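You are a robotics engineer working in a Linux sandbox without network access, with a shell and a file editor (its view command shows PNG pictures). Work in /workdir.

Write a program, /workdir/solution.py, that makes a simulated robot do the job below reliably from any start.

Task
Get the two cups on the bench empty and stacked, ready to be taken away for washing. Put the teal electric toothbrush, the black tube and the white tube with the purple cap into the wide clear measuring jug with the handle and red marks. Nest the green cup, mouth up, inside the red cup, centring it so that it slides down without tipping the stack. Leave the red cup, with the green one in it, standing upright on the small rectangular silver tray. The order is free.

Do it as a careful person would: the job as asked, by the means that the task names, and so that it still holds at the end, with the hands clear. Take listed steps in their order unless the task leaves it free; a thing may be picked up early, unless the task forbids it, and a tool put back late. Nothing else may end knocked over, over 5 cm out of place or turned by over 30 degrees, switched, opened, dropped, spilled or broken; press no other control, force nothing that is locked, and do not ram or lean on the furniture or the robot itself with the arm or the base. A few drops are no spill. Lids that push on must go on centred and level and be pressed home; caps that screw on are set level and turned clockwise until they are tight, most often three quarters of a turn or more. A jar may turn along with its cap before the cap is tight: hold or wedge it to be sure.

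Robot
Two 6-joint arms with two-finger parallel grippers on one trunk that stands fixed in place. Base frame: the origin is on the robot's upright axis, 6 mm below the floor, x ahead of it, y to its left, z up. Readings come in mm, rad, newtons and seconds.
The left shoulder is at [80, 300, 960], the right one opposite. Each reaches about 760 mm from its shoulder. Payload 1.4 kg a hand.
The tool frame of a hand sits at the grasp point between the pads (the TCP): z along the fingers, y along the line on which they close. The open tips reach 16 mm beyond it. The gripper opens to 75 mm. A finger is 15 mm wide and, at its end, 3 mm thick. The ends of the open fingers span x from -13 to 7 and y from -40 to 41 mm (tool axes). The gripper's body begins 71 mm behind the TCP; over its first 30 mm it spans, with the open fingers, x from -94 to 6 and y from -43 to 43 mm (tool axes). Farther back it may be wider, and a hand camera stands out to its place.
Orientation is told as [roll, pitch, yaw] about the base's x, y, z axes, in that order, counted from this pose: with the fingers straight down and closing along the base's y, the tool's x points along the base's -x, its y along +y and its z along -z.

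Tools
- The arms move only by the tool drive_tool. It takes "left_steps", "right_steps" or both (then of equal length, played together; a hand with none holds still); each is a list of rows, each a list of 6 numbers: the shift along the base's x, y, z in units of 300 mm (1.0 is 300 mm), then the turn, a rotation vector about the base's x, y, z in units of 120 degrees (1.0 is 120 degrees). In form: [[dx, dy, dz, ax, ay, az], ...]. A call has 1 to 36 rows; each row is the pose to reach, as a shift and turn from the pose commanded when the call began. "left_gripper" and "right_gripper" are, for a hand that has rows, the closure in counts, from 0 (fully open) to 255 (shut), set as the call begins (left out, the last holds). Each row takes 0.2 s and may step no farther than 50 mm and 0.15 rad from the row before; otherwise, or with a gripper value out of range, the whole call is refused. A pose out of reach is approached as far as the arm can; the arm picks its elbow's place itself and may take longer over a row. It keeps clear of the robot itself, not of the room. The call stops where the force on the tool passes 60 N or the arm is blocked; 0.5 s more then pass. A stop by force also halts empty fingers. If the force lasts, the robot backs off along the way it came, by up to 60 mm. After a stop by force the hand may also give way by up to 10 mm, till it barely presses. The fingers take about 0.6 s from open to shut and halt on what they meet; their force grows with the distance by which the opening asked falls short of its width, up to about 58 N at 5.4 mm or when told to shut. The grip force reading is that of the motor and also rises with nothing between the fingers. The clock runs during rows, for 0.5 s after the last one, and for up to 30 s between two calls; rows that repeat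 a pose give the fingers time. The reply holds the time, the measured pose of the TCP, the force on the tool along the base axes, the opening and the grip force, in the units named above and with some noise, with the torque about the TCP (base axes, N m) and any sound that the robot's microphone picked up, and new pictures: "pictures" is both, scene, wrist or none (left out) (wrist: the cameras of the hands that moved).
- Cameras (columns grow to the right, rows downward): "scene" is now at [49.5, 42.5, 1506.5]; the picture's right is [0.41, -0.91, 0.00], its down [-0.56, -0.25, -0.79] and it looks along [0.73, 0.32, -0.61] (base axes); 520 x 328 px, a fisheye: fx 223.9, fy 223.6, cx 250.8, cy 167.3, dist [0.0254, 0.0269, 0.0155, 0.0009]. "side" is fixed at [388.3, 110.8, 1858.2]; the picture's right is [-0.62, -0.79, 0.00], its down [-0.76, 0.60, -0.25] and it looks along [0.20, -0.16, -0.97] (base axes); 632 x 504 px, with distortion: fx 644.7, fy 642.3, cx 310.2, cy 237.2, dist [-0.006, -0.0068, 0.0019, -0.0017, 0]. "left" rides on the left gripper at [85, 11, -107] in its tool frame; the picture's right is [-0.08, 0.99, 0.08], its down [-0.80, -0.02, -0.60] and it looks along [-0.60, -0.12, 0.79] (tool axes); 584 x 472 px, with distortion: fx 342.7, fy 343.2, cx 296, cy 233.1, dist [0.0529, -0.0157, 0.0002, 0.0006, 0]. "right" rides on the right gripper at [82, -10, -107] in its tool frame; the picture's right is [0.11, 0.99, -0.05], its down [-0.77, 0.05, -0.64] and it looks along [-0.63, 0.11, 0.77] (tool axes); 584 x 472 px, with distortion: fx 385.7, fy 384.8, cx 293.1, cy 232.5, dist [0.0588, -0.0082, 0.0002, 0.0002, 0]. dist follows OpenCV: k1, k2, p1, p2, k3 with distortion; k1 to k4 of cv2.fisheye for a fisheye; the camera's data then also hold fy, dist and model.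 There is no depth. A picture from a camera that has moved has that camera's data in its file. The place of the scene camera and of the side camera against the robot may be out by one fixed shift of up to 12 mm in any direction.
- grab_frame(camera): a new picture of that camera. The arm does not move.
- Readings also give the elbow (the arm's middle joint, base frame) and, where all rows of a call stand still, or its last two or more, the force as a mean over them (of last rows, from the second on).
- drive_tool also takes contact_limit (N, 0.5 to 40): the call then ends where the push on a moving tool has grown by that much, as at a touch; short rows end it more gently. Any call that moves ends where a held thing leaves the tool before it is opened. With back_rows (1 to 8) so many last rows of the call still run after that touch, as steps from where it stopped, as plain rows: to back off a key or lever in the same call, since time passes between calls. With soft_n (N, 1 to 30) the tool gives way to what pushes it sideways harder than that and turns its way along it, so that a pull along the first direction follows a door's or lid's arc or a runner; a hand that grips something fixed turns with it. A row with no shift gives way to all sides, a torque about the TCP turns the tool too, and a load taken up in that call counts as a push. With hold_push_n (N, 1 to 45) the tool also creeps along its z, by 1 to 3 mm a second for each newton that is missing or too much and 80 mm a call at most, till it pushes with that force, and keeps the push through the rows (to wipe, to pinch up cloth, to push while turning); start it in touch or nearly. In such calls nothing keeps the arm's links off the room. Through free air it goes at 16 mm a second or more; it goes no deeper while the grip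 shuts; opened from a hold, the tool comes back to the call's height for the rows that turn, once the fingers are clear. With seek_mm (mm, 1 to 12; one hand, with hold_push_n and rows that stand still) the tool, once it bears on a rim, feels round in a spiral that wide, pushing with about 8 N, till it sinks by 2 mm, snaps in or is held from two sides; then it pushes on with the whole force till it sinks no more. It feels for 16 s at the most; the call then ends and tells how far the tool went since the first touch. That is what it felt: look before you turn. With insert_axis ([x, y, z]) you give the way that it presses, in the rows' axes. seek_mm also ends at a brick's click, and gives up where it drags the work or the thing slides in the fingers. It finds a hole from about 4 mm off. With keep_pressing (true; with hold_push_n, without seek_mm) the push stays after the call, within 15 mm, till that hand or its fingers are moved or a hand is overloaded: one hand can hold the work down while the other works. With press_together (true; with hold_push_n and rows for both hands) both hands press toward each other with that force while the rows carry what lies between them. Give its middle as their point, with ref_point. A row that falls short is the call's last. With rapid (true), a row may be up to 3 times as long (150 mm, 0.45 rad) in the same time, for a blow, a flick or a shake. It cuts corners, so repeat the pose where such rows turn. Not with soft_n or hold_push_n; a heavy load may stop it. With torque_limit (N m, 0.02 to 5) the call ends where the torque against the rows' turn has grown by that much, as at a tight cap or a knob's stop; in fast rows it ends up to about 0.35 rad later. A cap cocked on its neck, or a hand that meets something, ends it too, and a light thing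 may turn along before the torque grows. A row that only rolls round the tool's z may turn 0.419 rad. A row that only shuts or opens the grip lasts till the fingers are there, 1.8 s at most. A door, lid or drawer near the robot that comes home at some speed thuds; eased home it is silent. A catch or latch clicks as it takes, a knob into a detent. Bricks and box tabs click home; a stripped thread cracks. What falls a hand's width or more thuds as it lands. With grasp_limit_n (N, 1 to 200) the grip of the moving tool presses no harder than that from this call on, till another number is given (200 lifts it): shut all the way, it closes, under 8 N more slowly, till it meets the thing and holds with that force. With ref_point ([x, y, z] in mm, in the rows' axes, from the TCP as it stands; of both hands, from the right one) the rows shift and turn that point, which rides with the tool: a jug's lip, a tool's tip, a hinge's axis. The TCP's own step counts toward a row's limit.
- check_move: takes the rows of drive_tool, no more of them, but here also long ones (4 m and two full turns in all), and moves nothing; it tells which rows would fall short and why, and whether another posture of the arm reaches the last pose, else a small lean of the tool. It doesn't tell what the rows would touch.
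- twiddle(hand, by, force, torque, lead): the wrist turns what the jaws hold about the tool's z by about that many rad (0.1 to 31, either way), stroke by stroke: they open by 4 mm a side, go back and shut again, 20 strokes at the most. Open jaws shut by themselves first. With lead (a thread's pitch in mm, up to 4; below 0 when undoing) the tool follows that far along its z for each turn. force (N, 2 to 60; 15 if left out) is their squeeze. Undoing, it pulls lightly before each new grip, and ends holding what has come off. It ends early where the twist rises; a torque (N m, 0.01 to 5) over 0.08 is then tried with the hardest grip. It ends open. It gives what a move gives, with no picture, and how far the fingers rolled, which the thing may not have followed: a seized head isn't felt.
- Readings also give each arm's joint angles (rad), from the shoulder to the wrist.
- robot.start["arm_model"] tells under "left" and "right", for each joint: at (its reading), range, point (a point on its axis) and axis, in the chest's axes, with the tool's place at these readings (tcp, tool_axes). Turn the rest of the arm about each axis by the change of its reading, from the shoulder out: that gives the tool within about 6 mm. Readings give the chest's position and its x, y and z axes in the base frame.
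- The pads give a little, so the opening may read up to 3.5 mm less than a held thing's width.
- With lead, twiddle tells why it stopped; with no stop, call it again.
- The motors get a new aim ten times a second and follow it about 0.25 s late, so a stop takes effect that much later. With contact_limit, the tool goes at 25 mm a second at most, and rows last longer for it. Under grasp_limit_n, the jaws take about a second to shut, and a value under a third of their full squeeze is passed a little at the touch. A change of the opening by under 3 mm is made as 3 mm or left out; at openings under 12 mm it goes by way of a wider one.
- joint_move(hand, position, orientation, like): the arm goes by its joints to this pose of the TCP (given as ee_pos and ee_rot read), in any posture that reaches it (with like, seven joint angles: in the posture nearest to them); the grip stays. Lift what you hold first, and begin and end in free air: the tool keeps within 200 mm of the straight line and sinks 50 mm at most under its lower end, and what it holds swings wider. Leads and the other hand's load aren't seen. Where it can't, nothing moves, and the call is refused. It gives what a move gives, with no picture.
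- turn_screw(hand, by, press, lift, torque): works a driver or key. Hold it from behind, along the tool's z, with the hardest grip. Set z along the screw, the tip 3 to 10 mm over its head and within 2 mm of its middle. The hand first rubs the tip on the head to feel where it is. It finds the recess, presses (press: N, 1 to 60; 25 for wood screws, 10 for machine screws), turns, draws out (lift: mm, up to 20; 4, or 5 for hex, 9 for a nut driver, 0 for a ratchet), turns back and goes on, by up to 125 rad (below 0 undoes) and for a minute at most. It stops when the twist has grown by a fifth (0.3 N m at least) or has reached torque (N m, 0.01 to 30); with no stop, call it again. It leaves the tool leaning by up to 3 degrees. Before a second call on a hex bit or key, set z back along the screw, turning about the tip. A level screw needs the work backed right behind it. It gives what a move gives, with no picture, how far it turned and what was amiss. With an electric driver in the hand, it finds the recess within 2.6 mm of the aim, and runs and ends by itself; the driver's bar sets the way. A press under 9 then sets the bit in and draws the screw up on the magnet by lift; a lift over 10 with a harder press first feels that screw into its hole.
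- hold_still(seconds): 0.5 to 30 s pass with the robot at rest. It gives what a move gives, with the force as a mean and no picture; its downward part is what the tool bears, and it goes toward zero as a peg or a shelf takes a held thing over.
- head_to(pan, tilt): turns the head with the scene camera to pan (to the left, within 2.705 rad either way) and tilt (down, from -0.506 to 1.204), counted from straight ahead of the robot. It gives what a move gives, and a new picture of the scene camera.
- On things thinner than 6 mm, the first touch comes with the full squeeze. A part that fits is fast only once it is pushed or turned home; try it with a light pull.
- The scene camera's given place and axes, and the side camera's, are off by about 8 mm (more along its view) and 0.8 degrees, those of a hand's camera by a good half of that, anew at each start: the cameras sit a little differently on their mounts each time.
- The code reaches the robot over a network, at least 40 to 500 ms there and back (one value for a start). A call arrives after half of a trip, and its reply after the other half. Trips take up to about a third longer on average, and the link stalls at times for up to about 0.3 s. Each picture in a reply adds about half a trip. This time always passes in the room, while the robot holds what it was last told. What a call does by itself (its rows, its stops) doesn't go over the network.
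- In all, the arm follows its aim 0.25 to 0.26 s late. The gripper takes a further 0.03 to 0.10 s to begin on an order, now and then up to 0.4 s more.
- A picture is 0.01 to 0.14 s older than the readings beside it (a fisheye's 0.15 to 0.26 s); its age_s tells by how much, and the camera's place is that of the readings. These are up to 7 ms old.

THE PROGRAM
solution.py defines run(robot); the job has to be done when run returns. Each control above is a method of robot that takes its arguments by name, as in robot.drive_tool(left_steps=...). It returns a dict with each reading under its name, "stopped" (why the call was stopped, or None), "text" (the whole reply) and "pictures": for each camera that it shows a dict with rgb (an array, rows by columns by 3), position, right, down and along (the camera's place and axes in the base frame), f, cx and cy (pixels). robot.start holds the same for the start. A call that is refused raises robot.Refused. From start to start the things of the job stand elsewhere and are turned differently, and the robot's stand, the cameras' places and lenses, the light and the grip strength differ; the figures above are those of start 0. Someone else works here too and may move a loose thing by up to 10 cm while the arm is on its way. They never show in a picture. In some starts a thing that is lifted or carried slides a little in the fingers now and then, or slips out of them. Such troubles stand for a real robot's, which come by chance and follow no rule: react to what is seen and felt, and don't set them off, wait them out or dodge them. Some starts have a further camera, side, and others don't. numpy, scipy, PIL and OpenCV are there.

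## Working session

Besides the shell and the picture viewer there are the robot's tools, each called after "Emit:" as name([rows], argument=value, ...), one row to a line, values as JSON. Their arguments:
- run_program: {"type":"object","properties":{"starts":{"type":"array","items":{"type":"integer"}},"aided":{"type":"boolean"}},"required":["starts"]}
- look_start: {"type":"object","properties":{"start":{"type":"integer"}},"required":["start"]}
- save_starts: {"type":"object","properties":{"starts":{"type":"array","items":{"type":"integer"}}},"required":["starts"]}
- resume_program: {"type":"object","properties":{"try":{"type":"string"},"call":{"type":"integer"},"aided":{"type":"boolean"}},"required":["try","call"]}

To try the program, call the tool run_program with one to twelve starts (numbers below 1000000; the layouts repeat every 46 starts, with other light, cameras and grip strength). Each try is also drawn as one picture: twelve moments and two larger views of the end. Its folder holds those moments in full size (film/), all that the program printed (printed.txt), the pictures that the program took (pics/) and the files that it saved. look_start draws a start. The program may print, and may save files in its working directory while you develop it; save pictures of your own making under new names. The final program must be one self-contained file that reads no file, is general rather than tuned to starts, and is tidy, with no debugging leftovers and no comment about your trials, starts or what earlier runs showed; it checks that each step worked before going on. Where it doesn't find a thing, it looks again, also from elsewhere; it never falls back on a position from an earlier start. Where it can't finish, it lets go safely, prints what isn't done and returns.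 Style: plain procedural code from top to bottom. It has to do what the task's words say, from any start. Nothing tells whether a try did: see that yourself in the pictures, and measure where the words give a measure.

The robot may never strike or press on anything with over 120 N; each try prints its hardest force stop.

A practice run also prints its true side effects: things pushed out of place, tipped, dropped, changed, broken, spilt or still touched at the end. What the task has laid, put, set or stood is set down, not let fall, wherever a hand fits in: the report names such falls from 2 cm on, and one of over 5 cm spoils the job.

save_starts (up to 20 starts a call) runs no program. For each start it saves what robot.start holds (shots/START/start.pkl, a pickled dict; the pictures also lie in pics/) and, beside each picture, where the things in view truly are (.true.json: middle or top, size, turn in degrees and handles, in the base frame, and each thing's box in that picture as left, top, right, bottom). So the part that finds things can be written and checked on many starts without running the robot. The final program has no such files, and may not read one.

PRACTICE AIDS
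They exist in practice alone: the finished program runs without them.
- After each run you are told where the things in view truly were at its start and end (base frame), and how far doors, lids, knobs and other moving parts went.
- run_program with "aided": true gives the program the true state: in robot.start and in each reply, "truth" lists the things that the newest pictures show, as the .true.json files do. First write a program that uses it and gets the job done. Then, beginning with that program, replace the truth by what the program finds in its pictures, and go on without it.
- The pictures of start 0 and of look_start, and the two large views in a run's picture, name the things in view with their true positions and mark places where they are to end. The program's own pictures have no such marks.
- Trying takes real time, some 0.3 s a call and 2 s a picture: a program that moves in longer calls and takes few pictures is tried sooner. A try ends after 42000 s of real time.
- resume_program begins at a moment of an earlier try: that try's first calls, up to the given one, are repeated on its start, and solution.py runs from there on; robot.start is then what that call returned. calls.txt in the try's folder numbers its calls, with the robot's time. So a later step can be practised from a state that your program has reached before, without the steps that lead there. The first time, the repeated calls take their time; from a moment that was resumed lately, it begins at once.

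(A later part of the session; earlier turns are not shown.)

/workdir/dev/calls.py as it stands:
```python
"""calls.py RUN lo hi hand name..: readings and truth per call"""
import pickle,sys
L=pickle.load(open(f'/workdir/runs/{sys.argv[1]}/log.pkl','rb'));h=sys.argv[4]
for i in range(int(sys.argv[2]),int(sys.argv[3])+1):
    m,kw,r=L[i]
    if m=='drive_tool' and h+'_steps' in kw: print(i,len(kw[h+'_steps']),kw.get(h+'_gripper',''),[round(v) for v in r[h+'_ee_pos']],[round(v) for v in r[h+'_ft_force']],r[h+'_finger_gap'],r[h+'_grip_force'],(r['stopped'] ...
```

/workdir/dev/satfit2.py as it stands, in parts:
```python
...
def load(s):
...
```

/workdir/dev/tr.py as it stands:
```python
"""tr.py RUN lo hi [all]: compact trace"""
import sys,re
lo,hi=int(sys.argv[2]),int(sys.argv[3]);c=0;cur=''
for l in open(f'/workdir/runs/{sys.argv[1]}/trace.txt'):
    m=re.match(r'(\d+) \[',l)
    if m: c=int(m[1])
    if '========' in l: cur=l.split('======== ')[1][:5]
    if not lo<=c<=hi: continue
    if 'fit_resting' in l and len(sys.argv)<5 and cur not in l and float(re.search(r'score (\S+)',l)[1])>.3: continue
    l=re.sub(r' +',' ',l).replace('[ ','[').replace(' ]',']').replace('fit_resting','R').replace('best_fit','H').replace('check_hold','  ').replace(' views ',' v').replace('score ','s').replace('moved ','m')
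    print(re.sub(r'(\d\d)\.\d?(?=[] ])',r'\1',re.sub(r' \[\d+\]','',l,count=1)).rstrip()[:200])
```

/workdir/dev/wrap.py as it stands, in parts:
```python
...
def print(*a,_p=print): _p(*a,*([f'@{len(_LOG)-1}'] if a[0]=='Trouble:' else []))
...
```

```bash
cd /workdir && python dev/tr.py 055_start114 370 400 all 2>&1 | tail -70; python dev/calls.py 055_start114 380 398 left "rinse mug" "red cup" 2>&1 | tail -40
```

```text
373 R red c [664 181 875] tilt 0.0 err [-1.6 1.5 1.4] ttilt 0 s0.59 m1.1 v2
373 R green [538 14 865] tilt 0.0 err [-0.9 -0.3 0.2] ttilt 0 s0.34 m2.2 v2
373 R tray [665 184 827] tilt 0.0 err [-0.3 1.9 -3.4] ttilt 0 s0.58 m1.7 v2
373 plan_move ======== green cup left cost 20 width 5 [544 47 908] h-18 p55 stop None
374 set_fingers left 27 -> 26 F 0.0
382 R red c [667 178 878] tilt 0.0 err [0.5 -1.6 4.8] ttilt 0 s0.56 m5.1 v3
382 R green [540 16 866] tilt 0.0 err [0.8 0.8 1.8] ttilt 0 s0.43 m1.0 v3
382 R black [643 -241 921] tilt 0.0 err [-2.3 3.8 -0.9] ttilt 0 dyaw 0 s0.39 m4.2 v3
382 R jug [668 -255 898] tilt 0.0 err [-0.3 2. 3.3] ttilt 0 s0.41 m1.0 v3
382 R tray [665 182 830] tilt 0.0 err [-0.6 0.2 -0.9] ttilt 0 s0.70 m1.8 v3
385 R green [540 16 866] tilt 0.0 err [0.9 1.4 1.9] ttilt 0 s0.40 m0.7 v2
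385 R black [644 -241 921] tilt 0.0 err [-1.4 3.2 -0.7] ttilt 0 dyaw -1 s0.35 m3.1 v2
385 R jug [668 -255 898] tilt 0.0 err [-0.2 2.5 3.5] ttilt 0 s0.43 m1.1 v2
385 R tray [664 182 830] tilt 0.0 err [-1.2 0.2 -0.3] ttilt 0 s0.69 m2.5 v2
387 set_fingers left 0 -> 6.0 F 53.7
388 glide left miss [-1.9 1.7 -7.4] [0.8 0.8 -0.6] lead [0. -0.5 -0.3 -1.1 0. 0.] F [1.0, -0.3, -4.5]
391 H green [535 16 892] tilt 1.8 err [-1.1 1.1 1.8] ttilt 1 s0.37 m2.8 v2
391    False gap 6.0 hold [4.8 30 86] h-19 p55
394 R red c [664 181 874] tilt 0.0 err [-1.8 1.1 0.4] ttilt 0 s0.58 m1.1 v1
394 R tray [663 185 829] tilt 0.0 err [-2.1 2.8 -2.] ttilt 0 s0.58 m2.6 v1
395 STOP stopped in row 33 (left hand): the held thing left the tool; the commanded pose is now the measured one ['left_ft_force: [0.2, 0.0, -0.3]', 'left_grip_force: 44.5', 'right_ft_force: [0.4, 0.3
Trouble: the green cup slipped out of the fingers @395
396 set_fingers left 9 -> 10 F 0.0
383 10  [522, 56, 937] [-4, 2, 0] 26.4 0.1  rins[541, 15, 868] t0 y109 red [668, 180, 877] t0 y102
386 16  [548, 48, 908] [-4, 2, 0] 26.4 0.0  rins[541, 15, 868] t0 y109 red [668, 180, 877] t0 y102
387 11 255 [550, 48, 908] [-4, 2, -1] 6.0 53.7  rins[541, 13, 869] t0 y109 red [668, 180, 877] t0 y102
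388 8  [547, 50, 928] [1, 0, -4] 6.0 53.8  rins[536, 16, 887] t1 y109 red [668, 180, 877] t0 y102
389 3  [548, 48, 935] [0, 0, -4] 6.0 53.9  rins[538, 15, 894] t1 y109 red [668, 180, 877] t0 y102
395 36  [650, 159, 1051] [0, 0, 0] 0.0 44.5 stopped in row 33 rins[555, 111, 859] t86 y-123 red [679, 275, 877] t0 y102
396 11 224 [650, 160, 1050] [-2, 0, -1] 10.0 0.0  rins[547, 112, 858] t86 y-30 red [679, 275, 877] t0 y102
397 11  [625, 163, 1067] [6, -1, 3] 10.0 0.0  rins[543, 112, 858] t87 y-20 red [679, 275, 877] t0 y102
398 11 0 [626, 163, 1066] [-1, 0, -1] 75.2 0.1  rins[543, 112, 858] t87 y-20 red [679, 275, 877] t0 y102
```

```bash
cd /workdir && cat parts/6_move.py parts/7_act.py
```

```text
# ---------------------------------------------------------------- moving

def read(reply):
    for hand, arm in arms.items():
        told = shift(reply[f"{hand}_ee_pos"])
        told[:3, :3] = Rotation.from_euler("xyz", reply[f"{hand}_ee_rot"]).as_matrix() * [-1, 1, -1]
        arm.update(joints=inverse(hand, told), gap=reply[f"{hand}_finger_gap"])
        if arm["held"]:
            poses[arm["held"]] = tool_now(hand) @ np.linalg.inv(arm["hold"])


def unload(hand, fall=np.inf):
    """Note that a hand's thing has left it, and has sunk by this much at most onto what was below it."""
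    name = arms[hand]["held"]
    arms[hand].update(held=None, lead=LEAD)
    least, poses[name][2, 3] = poses[name][2, 3] - fall, room["bench"]
    seat = container_at(name, poses[name])
    poses[name][2, 3] = max(least, poses[seat][2, 3] + FLOOR[seat] if seat else room["bench"])


def drive(robot, hand, path, **options):
    """Send an arm through these joint readings, one to a row, and check that it got through with its load."""
    arm = arms[hand]
    for first in range(0, len(path), 36):
        rows, began = [], arm["aim"]
        for joints in path[first:first + 36]:
            for state in ("way", "push"):
                arm[state] = np.clip(arm[state] + (joints - arm["goal"]) / 0.003, -1, 1)
            lead = ((1 - arm["push"]) * arm["lead"][0] + (1 + arm["push"]) * arm["lead"][1]) / 2
            arm["goal"], arm["aim"] = joints, forward(hand, joints + lead)
            step = step_between(began, arm["aim"])
            rows.append(np.r_[step[3:] / 300, np.degrees(step[:3]) / 120].tolist())
        try:
            reply = robot.drive_tool(**{f"{hand}_steps": rows}, **options)
        except robot.Refused as refusal:
            arm.update(goal=arm["joints"], aim=began)
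            raise Trouble(f"the {hand} arm: {refusal}") from refusal
        gaps = {holder: arms[holder]["gap"] for holder in HANDS}
        read(reply)
        stopped = reply["stopped"] or ("out of reach" if "out of reach" in reply["text"] else "")
        if stopped:
            arm.update(goal=arm["joints"], aim=forward(hand, arm["joints"]))
        for holder, gap in gaps.items():
            name = arms[holder]["held"]
            if name and arms[holder]["gap"] < max(EMPTY_GAP, (gap - 5) * ("left the tool" in stopped)):
                unload(holder)
                unsure.add(name)
                raise Trouble(f"the {name} slipped out of the fingers")
        if "left the tool" in stopped:  # but the fingers tell otherwise, so the rest of the way is still to go
            drive(robot, hand, path[1 + norm((path - arm["joints"]) * JOINT_LEVER).argmin():])
            return
        if stopped:
            raise Trouble(f"the {hand} arm: {stopped}")


def eased(start, end, speed):
    """Shares of the way between two postures, one to a row, with a soft start and end; speed is in mm a row."""
    count = 3 + int(1.6 * norm((end - start) * JOINT_LEVER) / speed)
    return (1 - np.cos(np.linspace(0, np.pi, count)[1:, None])) / 2


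def swing(robot, hand, postures):
    """Go by the joints through these postures, which lie in free air."""
    arm = arms[hand]
    corners = [arm["goal"], *postures]
    speed = 24 if arm["held"] else 27
    path = [start + (end - start) * eased(start, end, speed) for start, end in zip(corners, corners[1:])]
    drive(robot, hand, [*np.concatenate(path), corners[-1], corners[-1]])
    miss = step_between(forward(hand, arm["goal"]), forward(hand, arm["joints"]))
    if norm(miss[3:]) > 9 and not arm["held"]:  # a stop has left the robot's command elsewhere than reckoned
        arm["aim"] = nudged(arm["aim"], 0.8 * miss)
        drive(robot, hand, [arm["goal"]] * 3)


def travel(robot, hand, goal):
    """Go to a posture round whatever is in the way."""
    postures = route(hand, goal)
    if postures is None:
        raise Trouble(f"the {hand} arm finds no free way")
    swing(robot, hand, postures)


def settle(robot, hand, tolerance=1.2):
    """Correct the command until the soft joints have got to their goal. Tells whether they are free to get there."""
    arm = arms[hand]
    point, lead = np.linalg.inv(arm["hold"]) if arm["held"] else np.eye(4), arm["lead"]
    for tries in range(8):
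        wanted, reached = forward(hand, arm["goal"]), forward(hand, arm["joints"])
        off, sags = distance(wanted @ point, reached @ point), reached[2, 3] < wanted[2, 3] - 3
        if off < tolerance + 0.2 * tries or off > (50 if sags else 20) or tries == 7:
            break
        miss = np.clip(arm["goal"] - arm["joints"], -0.01 * (1 + sags), 0.01 * (1 + sags))
        arm["lead"] = arm["lead"] + 0.6 * miss * [ramp(-arm["push"], -2, 1), ramp(arm["push"], -2, 1)]
        arm["push"] = np.where(np.abs(miss) * JOINT_LEVER > 0.7, np.sign(miss), arm["push"] / 2)
        drive(robot, hand, [arm["goal"]] * 3)
    if off > 7 and not sags:
        arm["lead"] = 0.7 * lead + 0.3 * LEAD
    return off <= 7


def straight_path(hand, tool, speed=14):
    start = tool_at(hand, arms[hand]["goal"])
    shares = eased(arms[hand]["goal"], joints_for(hand, tool), speed)
    return joints_for(hand, np.array([nudged(start, step) for step in shares * step_between(start, tool)]))


def glide(robot, hand, tool, speed=14):
    """Take the tool to this pose along a straight line."""
    path = straight_path(hand, tool, speed)
    if joint_room(path).min() < -0.02:
        raise Trouble(f"the {hand} arm can't reach")
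    drive(robot, hand, [*path, path[-1], path[-1]])


def set_fingers(robot, hand, gap, force=200):
    counts = round(255 * (1 - gap / FULL_GAP))
    drive(robot, hand, [arms[hand]["goal"]] * 11, grasp_limit_n=force, **{f"{hand}_gripper": counts})


def back_out(robot, hand):
    """Loosen a hand's fingers, and take it out of the tight place where it worked."""
    arm = arms[hand]
    set_fingers(robot, hand, opening(arm["gap"] + arm["give"], RELEASE_SPARE))
    arm["give"] = 0
    tool = tool_now(hand)
    paths = [straight_path(hand, shift(up * UP) @ tool @ shift(-back * UP))
             for back, up in ((60, 0), (55, 20), (40, 40), (20, 55), (0, 60), (30, 0))]
    paths = [path for path in paths if joint_room(path[2:]).min() > -0.02]
    if paths:
        gaps = [arm_clearance(hand, path, arms[OTHER[hand]]["joints"]) for path in paths]
        drive(robot, hand, paths[np.argmin([np.exp(-gap / 5).mean() for gap in gaps])])


def open_wide(robot, hand):
    points, radii = hand_balls(FULL_GAP)
    if clearance(apply(tool_now(hand), points), radii, poses) < 6:
        travel(robot, hand, posture(hand, HOME))
    set_fingers(robot, hand, FULL_GAP)


# ---------------------------------------------------------------- keeping track of the things

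def snap(robot, hand):
    return make_view(hand, robot.grab_frame(camera=hand)["pictures"][hand])


def look(robot, hands=HANDS):
    return [situate(develop(snap(robot, hand))) for hand in hands]


def upright(name, pose):
    """The upright pose with the same middle."""
    foot = on_axis(pose, height(name) / 2) - height(name) / 2 * UP
    return shift(foot) @ turn("z", np.arctan2(pose[1, 0], pose[0, 0]))


def fit_resting(name, starts, views, slide):
    """Fit a thing that is not held. It is taken to stand upright unless leaning fits clearly better."""
    rise = green_rise(views) if name == GREEN and RED not in unsure else None
    if rise is not None:
        return poses[RED] @ shift((FLOOR[RED] + rise) * UP), 1.0
    pose, score = best_fit(name, starts, views, resting_freedom(name, slide, 0 if name in CLEAR else slide))
    if score and name not in CLEAR and tilt(pose) < 15:
        plumb, plumb_score = best_fit(name, [upright(name, pose), upright(name, starts[0])], views,
                                      resting_freedom(name, slide))
        if plumb_score > 0.85 * score:
            pose, score = plumb, plumb_score
    if score and name == WHITE and tilt(pose) > 60:  # much that is white and level looks rather like it
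        score *= 0.7
    return pose, score * (1.4 if score and container_at(name, pose) == JUG else 1)  # the jug's wall dims the colours


def locate(name, views, area):
    """Seek a thing all over an area: standing or, unless it is plainly found so, leaning or lying."""
    z = room["bench"] + (5 if name in (BRUSH, BLACK) else 0)
    starts = search(name, views, standing(name, z), area) + ([poses[name]] if name in poses else [])
    pose, score = fit_resting(name, starts, views, 6)
    searches = [(leaning(z + rise), surroundings(JUG, 50)) for rise in (8, 35) if JUG in poses]
    searches = (searches + [(leaning(z + 8), area)]) * (name in CONTENTS) + [(lying(name), area)] * (name not in CLEAR)
    for attitudes, where in searches:
        if score < SURE[name] + 0.15:
            starts = [start @ turn("z", spin) for start in search(name, views, attitudes, where, 3)
                      for spin in ((0, 1, 2) if name in TUBES else (0,))]
            pose, score = max((pose, score), fit_resting(name, starts, views, 8), key=lambda result: result[1])
    if score > SURE[name]:
        if name in poses and distance(pose, poses[name]) > 10:
            unsure.update(other for other in loose() if other in poses and container_at(other, poses[other]) == name)
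        elif name in poses:
            false_alarms[name] += 1
        poses[name] = pose
        unsure.discard(name)
        if name == JUG:
            poses[HANDLE] = find_handle(views)


def survey(robot):
    """Calibrate the arms from a round of pictures by each, and find the bench and the things in them."""
    views = []
    for hand, arm in arms.items():
        own = []
        for named in SURVEY:
            swing(robot, hand, [posture(hand, named)])
            own.append(snap(robot, hand))
        swing(robot, hand, [posture(hand, HOME)])
        arm["gains"] = white_balance(own)
        views += [develop(view) for view in own]
        arm["camera_offset"] = find_camera_offset(own)
        arm["mount"] = camera_mount(own[0])
    if calibrate(views) < LEAST_MEETING:
        raise Trouble("the arms can't be calibrated")
    views = [situate(view) for view in views]
    starts = [start for z in BENCH_HEIGHTS for start in search(RED, views[::2], standing(RED, z), SEARCH_AREA, 1)]
    pose, score = best_fit(RED, starts, views, resting_freedom(RED, 10, rise=10))
    if score < SURE[RED]:
        raise Trouble(f"the {RED} can't be found")
    room["bench"] = pose[2, 3]
    for name in THINGS:
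        locate(name, views, SEARCH_AREA)
    room["feet"] = np.concatenate([apply(poses[name], ring(name, 0, 8))[:, :2] for name in others(HANDLE)])
    room["front"] = room["feet"][:, 0].min()


def watch(robot, hand, name, pose, coming=(), eyes=()):
    """Bring one arm to view after view of a thing at this pose, out of the way of the other arm's coming postures."""
    corners = [arms[OTHER[hand]]["joints"], *coming]
    other_joints = np.concatenate([np.linspace(a, b, 6) for a, b in zip(corners, corners[1:] + corners[-1:])])
    routes = (route(hand, joints) for joints in viewpoints(hand, name, pose, other_joints, eyes))
    for postures in itertools.islice((postures for postures in routes if postures is not None), 2):
        swing(robot, hand, postures)
        yield look(robot, [hand])[0]


def look_round(robot, name):
    """Views of the place where a thing was last seen, from several sides, by the hands that are free."""
    views = []
    for hand in HANDS:
        if not arms[hand]["held"] and name in poses:
            views += watch(robot, hand, name, poses[name], eyes=[view["pose"][:3, 3] for view in views])
    return views


def look_everywhere(robot):
    """Views of the whole bench by the hands that are free, from higher up each time."""
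    views = []
    for hand, named in itertools.product(HANDS, SURVEY):
        joints = posture(hand, np.add(named, np.array([-8, 0, 12, 0, -2, 0]) * min(troubles.total() + 1, 5)))
        postures = None if arms[hand]["held"] or joint_room(joints) < 0.03 else route(hand, joints)
        if postures is not None:
            swing(robot, hand, postures)
            views += look(robot, [hand])
    return views


def surroundings(name, reach=160):
    return np.repeat(poses[name][:2, 3], 2) + [-reach, reach, -reach, reach]


def find_again(robot, name):
    """Look for a thing round where it was, and then everywhere."""
    views = []
    if name in poses:
        views = look(robot) + look_round(robot, name)
        check_things(views)
        area = surroundings(name)
        for other in THINGS:
            if other in unsure:
                locate(other, views, area)
    if name in unsure:
        locate(name, views + look_everywhere(robot), SEARCH_AREA)
    if name in unsure:
        troubles[name] += 2
        raise Trouble(f"the {name} can't be found")


def shown_length(name, views):
    """How much of a thing's outline these views show."""
    found = [measure_outline(name, poses[name], view, cover(view, name), 0) for view in views]
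    return sum(one[4] for one in found if one)


def loose():
    """The things that are neither held nor given up."""
    return [name for name in THINGS if troubles[name] < PATIENCE and all(arm["held"] != name for arm in arms.values())]


def check_things(views, wanted=()):
    """Mark the things that are not where they were. The wanted ones must show, and their poses are refitted."""
    for name in loose():
        if name not in unsure and (name in wanted or shown_length(name, views) > 300):
            pose, score = fit_resting(name, [poses[name]], views, 2.5)
            if name in wanted and name in CLEAR:  # chance edges can make it seem to be still there
                starts = search(name, views, standing(name, room["bench"]), surroundings(name))
                rival, rival_score = fit_resting(name, starts, views, 6)
                if rival_score > score + 0.12 or rival_score > score + 0.04 and distance(rival, pose) > 20:
                    pose, score = rival, rival_score
            moved = distance(pose, poses[name]) > (18 if name == JUG else 12)
            if moved or score < SURE[name] * 0.85 ** (min(false_alarms[name], 3) + (name not in wanted)):
                unsure.add(name)
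            elif name in wanted:
                if name == JUG:
                    poses[HANDLE] = pose @ np.linalg.inv(poses[JUG]) @ poses[HANDLE]
                poses[name] = pose


def confirm(views, wanted=()):
    check_things(views, wanted)
    missing = [name for name in loose() if name in unsure]
    if missing:
        raise Trouble("not seen where expected: " + ", ".join(missing))


# ---------------------------------------------------------------- the job

def arrive(robot, hand, tools, name, pose):
    """Bring a hand to the first of these tool poses, and take pictures of a thing at this pose with both hands."""
    postures = joints_for(hand, np.array(tools))
    eye = (tools[0] @ arms[hand]["mount"])[:3, 3]
    watched = watch(robot, OTHER[hand], name, pose, [*postures, postures[0]], [eye])
    before = next(watched, None)
    if before is None:
        raise Trouble(f"the {OTHER[hand]} arm finds no place to watch from")
    confirm([before])
    travel(robot, hand, postures[0])
    return look(robot) + list(watched)


def grasp(robot, hand, name, width):
    """Close the fingers on a thing of this width."""
    arm = arms[hand]
    by_faces = name == WHITE and width < 2 * SECTIONS[WHITE][2][1]
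    set_fingers(robot, hand, 0, FACE_FORCE if by_faces else GRIP_FORCE[name])
    if not max(EMPTY_GAP, width - 25) < arm["gap"] < width + 15:
        unsure.add(name)
        raise Trouble(f"the fingers missed the {name}")
    arm["give"] = np.clip(width - PAD_GIVE - arm["gap"], 0, MOST_GIVE * width)


def pick_up(robot, name, plan):
    """Take hold of a thing and lift it clear."""
    hand, hold, width = plan["hand"], plan["hold"], plan["width"]
    arm = arms[hand]
    planned = poses[name] @ hold
    set_fingers(robot, hand, opening(width, GRASP_SPARE))
    tools = [standoff(name, planned), planned, lifted(hand, name, poses[name]) @ hold]
    confirm(arrive(robot, hand, tools, name, poses[name]), [name])
    glide(robot, hand, standoff(name, poses[name] @ hold, 0.55))
    settle(robot, hand, 2)
    confirm(look(robot), [name])
    glide(robot, hand, poses[name] @ hold, 10)
    if not settle(robot, hand):
        unsure.add(name)
        raise Trouble(f"the {hand} hand can't get at the {name}")
    grasp(robot, hand, name, width)
    arm.update(held=name, hold=np.linalg.inv(poses[name]) @ tool_now(hand), stop=plan["stop"], lead=LEAD + LOAD_LEAD,
               spot=poses[name][:3, 3], taken=tool_now(hand), raised=lifted(hand, name, poses[name]) @ hold)
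    false_alarms.clear()
    glide(robot, hand, arm["raised"])
    settle(robot, hand, 5)
    if check_hold(hand, look(robot), 0.05) and name in TUBES and arm["hold"][2, 3] > height(name) - 3:
        put_back(robot, hand)
        raise Trouble(f"the {name} has nearly slid out of the fingers")


def check_hold(hand, views, margin):
    """Refit how the held thing sits in the hand, if that betters the score by the margin. Tells whether it does."""
    arm = arms[hand]
    name, tool = arm["held"], tool_now(hand)
    old_score = fit(name, poses[name], views, np.zeros((1, 6)))[1]
    slips = itertools.product((0,) if old_score > SURE[name] + 0.2 else (0, -0.12, 0.12, -0.25, 0.25), (0, 10, 22))
    starts = [shift(-sunk * UP) @ tool @ turn("y", angle) @ np.linalg.inv(arm["hold"]) for angle, sunk in slips]
    pose, score = best_fit(name, starts, views, held_freedom(poses[name], tool))
    hold = np.linalg.inv(pose) @ tool
    if score < max(SURE[name], old_score + margin) or apply(hold, np.array([[4, 0, 14]]))[0, 2] > height(name) + 3:
        return False
    poses[name], arm["hold"] = pose, hold
    return True


def came_along(hand, name, views):
    """Whether a thing that was let go has stayed with the hand."""
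    carried = tool_now(hand) @ np.linalg.inv(arms[hand]["hold"])
    stayed = fit_resting(name, [poses[name]], views, 2.5)[1]
    return stayed < SURE[name] < fit(name, carried, views, held_freedom(carried, tool_now(hand)))[1]


def let_go(robot, hand):
    """Leave the held thing where it is. A tube whose thin end clings to a finger is pushed off against its seat."""
    name, tool = arms[hand]["held"], tool_now(hand)
    unload(hand, max(FALLS.get(name, [10])))
    back_out(robot, hand)
    if name in TUBES and came_along(hand, name, look(robot)):
        for depth in (0, 20):
            glide(robot, hand, shift(-depth * UP) @ tool, 8)
        back_out(robot, hand)
    open_wide(robot, hand)


def lift_clear(robot, hand):
    """Raise the held thing further if it reaches into a container, or nearly."""
    name = arms[hand]["held"]
    lowered = shift(-12 * UP) @ poses[name]
    if container_at(name, lowered):
        glide(robot, hand, lifted(hand, name, lowered) @ arms[hand]["hold"])


def put_back(robot, hand):
    """Return the held thing to where it was taken from, allowing as far as may be for its having slid."""
    arm = arms[hand]
    slid = arm["spot"] - (arm["taken"] @ np.linalg.inv(arm["hold"]))[:3, 3]
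    for share in (1, 0.5, 0):
        raised, taken = tools = shift(share * slid) @ np.array([arm["raised"], arm["taken"]])
        if joint_room(joints_for(hand, tools)).min() > 0:
            break
    if distance(tool_now(hand), raised) > 35:
        lift_clear(robot, hand)
        travel(robot, hand, joints_for(hand, raised))
    glide(robot, hand, raised)
    settle(robot, hand)
    glide(robot, hand, taken, 8)
    unsure.add(arm["held"])
    let_go(robot, hand)


def choose_target(robot, hand):
    """Where to let go of the held thing: at its planned stop or its place, or else at any free spot."""
    arm = arms[hand]
    name = arm["held"]
    for targets in (arm["stop"], goals(name), stops_at(name, shift(free_spots(name)))):
        if targets and len(targets[0]):
            cost, target = best_place(name, hand, arm["hold"], arm["gap"] + arm["give"], *targets)
            if np.isfinite(cost):
                return target
    put_back(robot, hand)
    raise Trouble(f"the {name} can't be set down as it is held")


def lower(robot, hand, target):
    """Line the held thing up over its target, and lower it there in stages, checking that it goes in."""
    arm = arms[hand]
    name = arm["held"]
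    hover, seat = lifted(hand, name, target), container_at(name, target)
    travel(robot, hand, joints_for(hand, hover @ arm["hold"]))
    for pose, tolerance in ((shift(-8 * UP) @ hover, 1.2), (nudged(hover, step_between(hover, target) * 0.4), 2),
                            (shift(8 * UP) @ target, 2)):
        for _ in range(2):
            glide(robot, hand, pose @ arm["hold"])
            free = settle(robot, hand, tolerance)
            views = look(robot)
            slid = check_hold(hand, views, 0.1 if tilt(pose) < 5 else 0.02)  # held aslant, a thing readily swings
            check_things(views)
            if not free and seat == JUG and distance(poses[name], target) < min(25 * troubles[name], MOST_LODGED):
                glide(robot, hand, tool_now(hand))  # it rests on what is in the jug already
                return
            if not free or distance(poses[name], pose) > 15 or seat in unsure:
                glide(robot, hand, lifted(hand, name, poses[name]) @ arm["hold"] if container_at(name, poses[name])
                      else hover @ arm["hold"])
                raise Trouble(f"the {name} doesn't go in")
            if not slid:
                break
    glide(robot, hand, shift((0 if name in FALLS and seat else -2) * UP) @ target @ arm["hold"], 5)


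def ease_in(robot, hand, target):
    """Loosen the fingers so that the green cup slides home. Where it sticks, take it again and twist it a little."""
    arm = arms[hand]
    width, loaded = arm["gap"], arm["lead"]
    for _ in range(4):
        arm["lead"] = LEAD
        set_fingers(robot, hand, opening(width, RELEASE_SPARE))
        if not green_sticks(look(robot)):
            break
        glide(robot, hand, shift(3 * UP) @ target @ arm["hold"])
        settle(robot, hand)
        set_fingers(robot, hand, 0, GRIP_FORCE[GREEN])
        if arm["gap"] > width + 2:  # the fingers have caught the red rim too
            target = shift(3 * UP) @ target
            continue
        arm["lead"] = loaded
        twisted = target @ turn("z", np.radians([-15, 15]))
        twisted = twisted[joint_room(joints_for(hand, twisted @ arm["hold"])).argmax()]
        for pose in (shift(20 * UP) @ target, shift(20 * UP) @ twisted, twisted):
            settle(robot, hand, 2)
            glide(robot, hand, pose @ arm["hold"], 8)
        target = twisted


def put_down(robot, hand):
    """Carry the held thing over its place, look at both anew, set it down and check that it stays."""
    arm = arms[hand]
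    name = arm["held"]
    lift_clear(robot, hand)
    planned = choose_target(robot, hand)
    seat, hover = container_at(name, planned), lifted(hand, name, planned)
    views = arrive(robot, hand, [hover @ arm["hold"], planned @ arm["hold"]], name, shift(-50 * UP) @ hover)
    check_hold(hand, views, -0.02)
    confirm(views, [seat] + [other for other in CONTENTS if seat == JUG and is_done(other)])
    target = choose_target(robot, hand)
    if distance(planned, target) < 60:
        lower(robot, hand, target)
        if seat == RED:
            ease_in(robot, hand, target)
        let_go(robot, hand)
        check_things(look(robot), [name, RED] if seat == RED else [name])


def attempt(name, step, *arguments):
    """Try a step, and count a failure against the named thing. Tells whether it worked."""
    try:
        step(*arguments)
    except Trouble as trouble:
        troubles[name] += 1
        print("Trouble:", trouble)
        return False
    return True


def can_be_done(name):
    """Whether a thing and its seat are still in play; the cups have to be empty, and the red one in place first."""
    if name in CUPS and any(other in poses and container_at(other, poses[other]) == name for other in SEATS):
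        return False
    return max(troubles[name], troubles[SEATS[name]]) < PATIENCE and (name != GREEN or is_done(RED))


def next_step(robot):
    """Do the next step of the job. Tells whether there was one."""
    for hand, arm in arms.items():
        if not arm["held"] and arm["gap"] < FULL_GAP - 3:
            if attempt(hand, back_out, robot, hand):
                attempt(hand, open_wide, robot, hand)
    for name in loose():
        if name in unsure:
            attempt(name, find_again, robot, name)
            return True
    for hand, arm in arms.items():
        if arm["held"]:
            attempt(arm["held"], put_down if can_be_done(arm["held"]) else put_back, robot, hand)
            return troubles[arm["held"]] < 2 * PATIENCE
    for name in SEATS:
        if can_be_done(name) and not is_done(name):
            plan = plan_move(name)
            if np.isfinite(plan["cost"]):
                troubles[name] += 0.5  # so that nothing is carried to and fro for ever
                attempt(name, pick_up, robot, name, plan)
                return True
    return False


def inspect(robot):
    """Look at the jug and the cups from several sides, and mark what isn't where it should be."""
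    for group in ((JUG, *CONTENTS), (RED, GREEN, TRAY)):
        check_things(look_round(robot, group[0]), group)


def begin(robot):
    """Lift both hands well above the bench, and survey it."""
    for named, hand in itertools.product((RAISED, HOME), HANDS):
        swing(robot, hand, [posture(hand, named)])
    survey(robot)


def finish(robot):
    """Inspect the work, and take both hands clear. Each gets two turns, since one may be in the other's way."""
    for _ in range(3):
        inspected = attempt("bench", inspect, robot)
        for hand in (*HANDS, *HANDS):
            postures = route(hand, posture(hand, HOME))
            if postures is not None:
                attempt(hand, swing, robot, hand, postures)
        if inspected:
            break


def run(robot):
    for record in (poses, troubles, false_alarms, room):
        record.clear()
    unsure.update(THINGS)
    for hand in HANDS:
        arms[hand] = {"way": np.zeros(6), "push": np.zeros(6), "lead": LEAD, "held": None, "give": 0}
        set_errors(hand, np.zeros(len(ERROR_SPREAD)))
    read(robot.start)
    for hand, arm in arms.items():
        arm.update(goal=arm["joints"], aim=forward(hand, arm["joints"]))

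    while "bench" not in room and troubles["bench"] < 3:
        attempt("bench", begin, robot)
    while "bench" in room and next_step(robot):
        while next_step(robot):
            pass
        finish(robot)

    undone = [f"the {name} in the {seat}" for name, seat in SEATS.items() if name in unsure or not is_done(name)]
    print("Not done: " + ", ".join(undone) if undone else "Done.")
```

```bash
cd /workdir && ls runs/055_start114 runs/055_start114/film; cat runs/055_start114/printed.txt | head -20; sed -n 390,400p runs/055_start114/calls.txt | cut -c1-250
```

```text
runs/055_start114:
calls.txt
film
film.png
log.pkl
pics
printed.txt
solution.py
trace.txt

runs/055_start114/film:
00_0s.png
01_46s.png
02_75s.png
03_120s.png
04_225s.png
05_295s.png
06_419s.png
07_523s.png
08_725s.png
09_996s.png
10_1109s.png
11_1270s.png
Trouble: the white tube doesn't go in @89
Trouble: the black tube slipped out of the fingers @253
Trouble: the green cup slipped out of the fingers @395
Done.
390 969.6 s grab_frame
391 969.8 s grab_frame
392 978.0 s drive_tool
393 979.2 s drive_tool
394 979.2 s grab_frame
395 987.3 s drive_tool
396 990.1 s drive_tool
397 992.9 s drive_tool
398 996.5 s drive_tool
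399 996.5 s grab_frame
400 996.7 s grab_frame
```

```bash
cd /workdir && cat > /tmp/q.py <<'E'
import pickle
L=pickle.load(open('runs/055_start114/log.pkl','rb'))
print(type(L),len(L))
e=L[394]
print(type(e), e.keys() if isinstance(e,dict) else [type(x) for x in e])
E
python /tmp/q.py; cat dev/moves.py; cat dev/wrap.py | head -80
```

```text
<class 'list'> 510
<class 'tuple'> [<class 'str'>, <class 'dict'>, <class 'dict'>]
"""moves.py RUN [name]: when things moved while not held"""
import pickle,sys,numpy as np
L=pickle.load(open(f'/workdir/runs/{sys.argv[1]}/log.pkl','rb'));last={}
for i,(m,kw,r) in enumerate(L):
    for q in r.get('truth') or []:
        if 'yaw' in q and any(k in q['name'] for k in sys.argv[2:]):
            v=np.r_[q['centre'],q['yaw'],q['tilt']]
            if abs(v-last.get(q['name'],0)).max()>3: print(i,q['name'],v.astype(int).tolist(),[k for k in kw if 'steps' in k or 'gripper' in k]);last[q['name']]=v
    for l in r['text'].split('\n'):
        if 'heard' in l: print(i,l)


# ================================================================ development wrapper
import pickle, time, traceback
np.set_printoptions(precision=1, suppress=True, linewidth=200)
_TN={'electric toothbrush':BRUSH,'face wash tube':BLACK,'hair gel tube':WHITE,'rinse mug':GREEN,'red cup':RED,'measuring jug':JUG,'jewellery tray':TRAY}
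_T={};_LOG=[]
def _keep(name,kw,r):
    _LOG.append((name,kw,{**r,'pictures':{c:{**p,'rgb':cv2.imencode('.png',np.asarray(p['rgb']))[1]} for c,p in (r.get('pictures') or {}).items()}}))
    for t in r.get('truth') or []:
        if t['name'] in _TN: _T[_TN[t['name']]]=t
_DROP={};_ONLY=None
#CONFIG
_drop={}
def _inject(rb,kw):
    h='left' if 'left_steps' in kw else 'right';n=arms[h]['held']
    if n not in _drop or h+'_gripper' in kw: return None
    rows=np.array(kw[h+'_steps']);d=np.cumsum(norm(np.diff(np.r_[[[0]*6],rows][:,:3],axis=0)))*300
    if d[-1]<_drop[n]: _drop[n]-=d[-1];return None
    k=int(np.argmax(d>=_drop.pop(n)));r=rb.drive_tool(**{h+'_steps':rows[:k+1].tolist()})
    f=lambda r:[(t['centre'],t['tilt'],round(t['foot_top_z'][0]-room['bench'])) for t in r.get('truth') or [] if _TN.get(t['name'])==n]
    a=f(r);r=rb.drive_tool(**{h+'_steps':[[0]*6]*10,h+'_gripper':round(255*(1-min(arms[h]['gap']+14,75)/75))})
    print('DROP',n,a,'->',f(r),f'@{len(_LOG)}')
    R=Rotation.from_rotvec(np.radians(rows[:,3:]*120));rest=np.c_[rows[:,:3]-rows[k,:3],np.degrees((R*R[k].inv()).as_rotvec())/120][k:]
    return {**rb.drive_tool(**{h+'_steps':rest.tolist()}),h+'_finger_gap':0}
class _Robot:
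    def __init__(s,r): s.r=r;s.start=r.start;s.Refused=r.Refused;_keep('start',{},r.start)
    def __getattr__(s,n):
        def call(**kw):
            r=(_inject(s.r,kw) if n=='drive_tool' and '_REPLAY' not in globals() else None) or getattr(s.r,n)(**kw);_keep(n,kw,r)
            if r.get('stopped') or 'reach' in r['text']: print(len(_LOG)-1,'STOP',r.get('stopped'),[l for l in r['text'].split('\n') if 'reach' in l or 'force' in l])
            return r
        return call
def _err(n,p):
    c=(p@[0,0,height(n)/2,1])[:3];s=f'{n[:5]} {c} tilt {tilt(p):.1f}'
    if n in _T:
        t=_T[n];d=c-t['centre']
        if n==JUG: d[:2]+=14*np.array([np.cos(np.radians(t['yaw'])),np.sin(np.radians(t['yaw']))])
        s+=f" err {d-room.get('_g',0)} ttilt {t['tilt']}"
        if n in TUBES: s+=f" dyaw {(np.degrees(np.arctan2(p[1,0],p[0,0]))-t['yaw']+90)%180-90:.0f}"
    return s
def _desc(T):
    z=T[:3,2];return f"{T[:3,3]} h{np.degrees(np.arctan2(z[1],z[0])):.0f} p{np.degrees(np.arccos(-z[2])):.0f}"
_depth=[0]
def _trace(fn,after):
    f=globals()[fn]
    def g(*a,**k):
        _depth[0]+=fn in('best_fit','fit_resting')
        try: r=f(*a,**k)
        finally: _depth[0]-=fn in('best_fit','fit_resting')
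        s=after(r,*a)
        if s: print(f'{len(_LOG)-1} [{time.process_time():.0f}] {fn}',s)
        return r
    globals()[fn]=g
def _gauge(r,*a):
    if RED in _T and RED in poses and GREEN in poses: room['_g']=np.mean([on_axis(poses[n],height(n)/2)-_T[n]['centre'] for n in CUPS],0)
    return f"bench {room['bench']:.1f} gauge {room.get('_g')}"
_trace('calibrate',lambda r,v:str(r))
_trace('survey',_gauge)
for _f in('best_fit','fit_resting'): _trace(_f,lambda r,n,s,v,*a:not _depth[0] and r[0] is not None and f'{_err(n,r[0])} score {r[1]:.2f} moved {distance(r[0],s[0]):.1f} views {len(v)}')
_trace('plan_move',lambda r,n:f"======== {n} {r['hand']} cost {r['cost']:.1f} width {r['width']:.0f} {_desc(poses[n]@r['hold'])} stop {r['stop'] and r['stop'][0][0][:2,3]}")
_trace('set_fingers',lambda r,rb,h,g,*a:g<74 and f"{h} {g:.0f} -> {arms[h]['gap']} F {_LOG[-1][2][h+'_grip_force']}")
def _miss(r,rb,h,*a):
    e=step_between(forward(h,arms[h]['goal']),forward(h,arms[h]['joints']))
    return norm(e[3:])>(6 if r is None else 2) and f"{h} miss {e[3:]} {np.degrees(e[:3])} lead {np.degrees(arms[h]['lead']-LEAD).mean(0)} F {_LOG[-1][2].get(h+'_ft_force')}"
for _f in('settle','glide','travel'): _trace(_f,_miss)
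_trace('check_hold',lambda r,h,v,m:f"{r} gap {arms[h]['gap']} hold {_desc(arms[h]['hold'])}")
_trace('came_along',lambda r,h,n,v:f"{r} {fit(n,tool_now(h)@np.linalg.inv(arms[h]['hold']),v,held_freedom(poses[n],tool_now(h)))[1]:.2f}")
_trace('green_rise',lambda r,v:r is not None and f'{r}')
def print(*a,_p=print): _p(*a,*([f'@{len(_LOG)-1}'] if a[0]=='Trouble:' else []))
_run=run
def run(robot):
    _T.clear();_LOG.clear();room.clear()
    rng=np.random.default_rng(int(abs(sum(robot.start['left_ee_pos']))*10+abs(sum(robot.start['right_ee_pos']))*1e5))
    _drop.update({n:rng.uniform(*a) for n,a in _DROP.items()})
    if _ONLY:
        global can_be_done
        can_be_done=lambda n,_c=can_be_done:n in _ONLY and _c(n)
    import io,contextlib
    with contextlib.redirect_stdout(io.StringIO()) as out:
```

View /workdir/runs/055_start114/film.png

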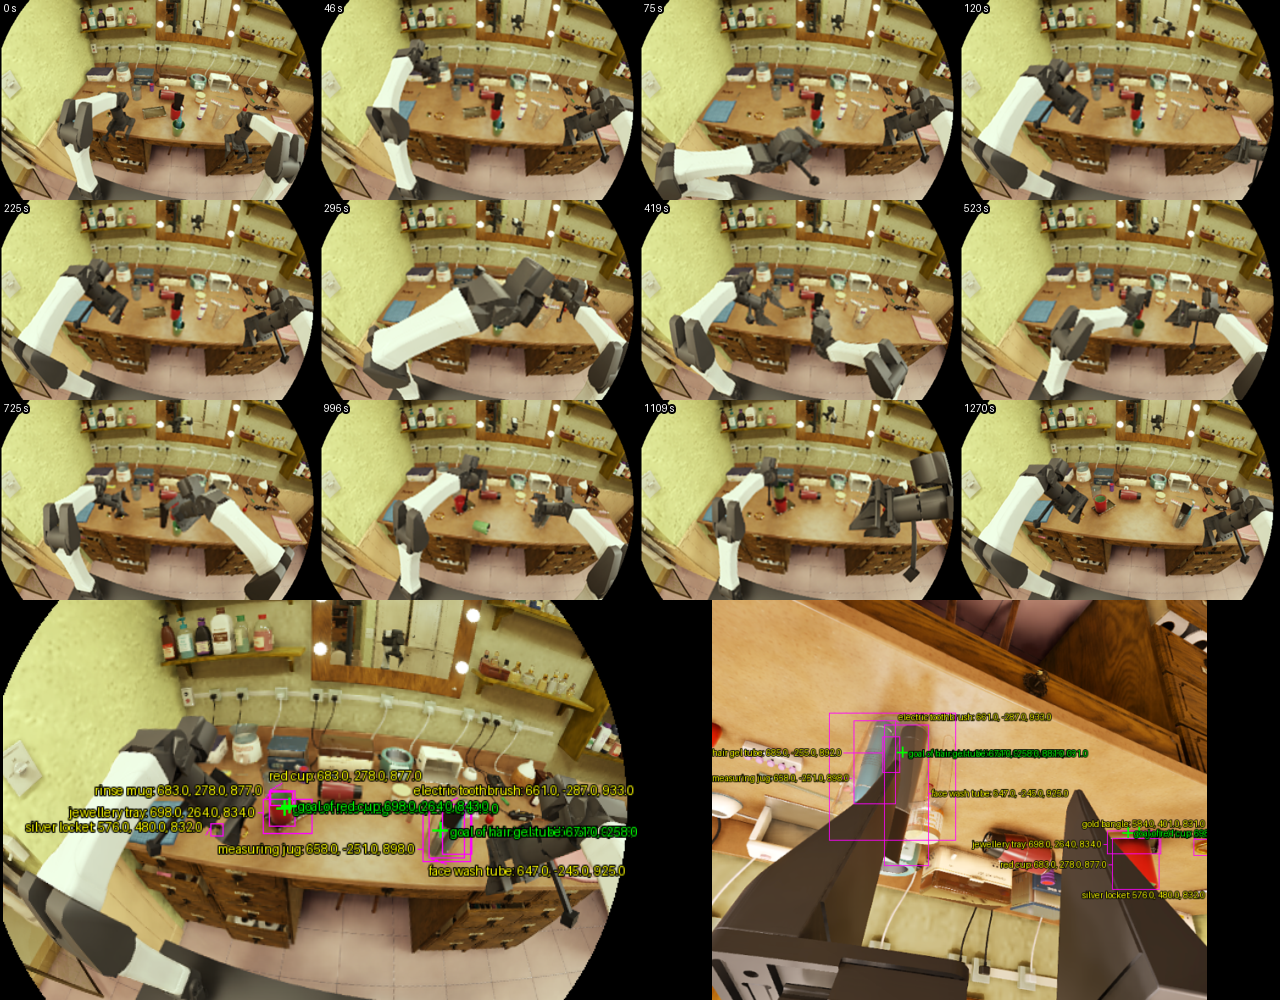

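```bash
cd /workdir && cat > /tmp/q.py <<'E'
import pickle,numpy as np
from scipy.spatial.transform import Rotation as R
np.set_printoptions(precision=0,suppress=True,linewidth=200)
L=pickle.load(open('runs/055_start114/log.pkl','rb'))
r=L[394][2]
p0=np.array(r['left_ee_pos']);R0=R.from_euler('xyz',r['left_ee_rot']).as_matrix()*[-1,1,-1]
g=np.array([538,15,894.]);gl=R0.T@(g-p0)
for k,row in enumerate(L[395][1]['left_steps']):
    row=np.array(row);p=p0+row[:3]*300;Rk=R.from_rotvec(np.radians(row[3:]*120)).as_matrix()@R0
    print(k+1,p,'green',p+Rk@gl,'cam',p+Rk@[85,11,-107])
print(L[395][2]['text'])
for i in (393,394,395,396,397,399):
    print(i,[(t['name'],t['centre'],t['yaw'],t['tilt']) for t in L[i][2].get('truth') or [] if t['name'] in('red cup','jewellery tray')])
E
python /tmp/q.py
```

```text
Traceback (most recent call last):
  File "/tmp/q.py", line 6, in <module>
    p0=np.array(r['left_ee_pos']);R0=R.from_euler('xyz',r['left_ee_rot']).as_matrix()*[-1,1,-1]
                ~^^^^^^^^^^^^^^^
KeyError: 'left_ee_pos'
```

```bash
cd /workdir && sed -i 's/r=L\[394\]\[2\]/r=L[393][2]/' /tmp/q.py && python /tmp/q.py
```

```text
1 [548.  49. 929.] green [538.  16. 888.] cam [418.  93. 925.]
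2 [550.  51. 919.] green [539.  18. 878.] cam [420.  95. 918.]
3 [554.  53. 919.] green [544.  20. 878.] cam [424.  96. 918.]
4 [559.  53. 920.] green [549.  21. 879.] cam [429.  96. 919.]
5 [565.  54. 920.] green [555.  21. 879.] cam [435.  96. 919.]
6 [572.  55. 920.] green [562.  22. 879.] cam [441.  96. 919.]
7 [579.  56. 920.] green [569.  23. 879.] cam [448.  97. 920.]
8 [587.  57. 920.] green [577.  25. 879.] cam [456.  97. 920.]
9 [594.  59. 920.] green [585.  26. 879.] cam [463.  98. 920.]
10 [601.  61. 920.] green [592.  28. 879.] cam [470.  99. 920.]
11 [608.  62. 920.] green [598.  30. 879.] cam [476. 100. 919.]
12 [613.  64. 920.] green [604.  31. 878.] cam [481. 101. 919.]
13 [617.  66. 919.] green [609.  33. 878.] cam [485. 102. 919.]
14 [621.  67. 919.] green [612.  34. 878.] cam [488. 103. 919.]
15 [623.  67. 919.] green [614.  35. 878.] cam [490. 103. 919.]
16 [623.  68. 919.] green [615.  35. 878.] cam [491. 103. 919.]
17 [623.  68. 929.] green [615.  35. 887.] cam [491. 103. 927.]
18 [623.  68. 948.] green [616.  35. 907.] cam [491. 103. 944.]
19 [623.  68. 957.] green [615.  35. 916.] cam [490. 103. 953.]
20 [622.  68. 961.] green [615.  35. 920.] cam [490. 104. 957.]
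21 [623.  69. 962.] green [615.  36. 921.] cam [491. 105. 959.]
22 [625.  74. 966.] green [617.  40. 925.] cam [492. 108. 962.]
23 [627.  80. 971.] green [620.  47. 930.] cam [494. 113. 967.]
24 [630.  89. 978.] green [623.  55. 937.] cam [496. 120. 974.]
25 [633.  99. 986.] green [627.  66. 945.] cam [499. 128. 982.]
26 [636. 111. 996.] green [630.  77. 954.] cam [501. 137. 992.]
27 [ 638.  123. 1005.] green [633.  89. 964.] cam [ 503.  147. 1001.]
28 [ 640.  135. 1014.] green [636. 101. 973.] cam [ 504.  156. 1010.]
29 [ 641.  146. 1022.] green [637. 112. 981.] cam [ 505.  165. 1018.]
30 [ 641.  155. 1029.] green [639. 121. 988.] cam [ 505.  172. 1025.]
31 [ 642.  162. 1034.] green [639. 128. 993.] cam [ 506.  177. 1030.]
32 [ 642.  167. 1038.] green [640. 133. 996.] cam [ 506.  181. 1033.]
33 [ 642.  168. 1039.] green [640. 134. 998.] cam [ 505.  182. 1034.]
34 [ 645.  172. 1029.] green [643. 139. 988.] cam [ 509.  185. 1027.]
35 [ 650.  184. 1023.] green [648. 151. 982.] cam [ 514.  194. 1022.]
36 [ 655.  199. 1023.] green [654. 166. 982.] cam [ 518.  206. 1022.]
t: 987.3
left_ee_pos: [650.0, 158.8, 1050.9]
left_ee_rot: [-0.106, -0.974, 0.063]
left_ft_force: [0.2, 0.0, -0.3]
left_moment: [-0.02, 0.02, -0.02]
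left_finger_gap: 0.0
left_grip_force: 44.5
left_joint angles: [0.267, 0.691, 0.0, 0.885, 0.597, 1.738, 0.187]
left_elbow: [241.9, 250.0, 1163.0]
right_ee_pos: [565.8, -131.3, 1060.8]
right_ee_rot: [-1.035, -0.452, 2.32]
right_ft_force: [0.4, 0.3, -0.4]
right_moment: [0.04, 0.04, -0.01]
right_finger_gap: 75.2
right_grip_force: 0.0
right_joint angles: [0.182, 0.29, 0.0, 1.567, 0.363, 0.862, -1.515]
right_elbow: [154.1, -283.0, 1213.0]
left joints allow a turn about the tool's z of: [2.269, -1.745]
chest position: [0.1, 0.1, 960.0]
chest axes: [[1.0, 0.0, 0.0], [0.0, 1.0, 0.0], [0.0, 0.0, 1.0]]
head pan, tilt: [0.255, 0.764]
stopped in row 33 (left hand): the held thing left the tool; the commanded pose is now the measured one
393 [('red cup', [668.0, 180.0, 877.0], 102.0, 0), ('jewellery tray', [667.0, 182.0, 834.0], 114.0, 0)]
394 [('red cup', [668.0, 180.0, 877.0], 102.0, 0), ('jewellery tray', [667.0, 182.0, 834.0], 114.0, 0)]
395 [('red cup', [679.0, 275.0, 877.0], 102.0, 0), ('jewellery tray', [698.0, 264.0, 834.0], 143.0, 0)]
396 [('red cup', [679.0, 275.0, 877.0], 102.0, 0), ('jewellery tray', [698.0, 264.0, 834.0], 143.0, 0)]
397 [('red cup', [679.0, 275.0, 877.0], 102.0, 0), ('jewellery tray', [698.0, 264.0, 834.0], 143.0, 0)]
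399 [('red cup', [679.0, 275.0, 877.0], 102.0, 0), ('jewellery tray', [698.0, 264.0, 834.0], 143.0, 0)]
```

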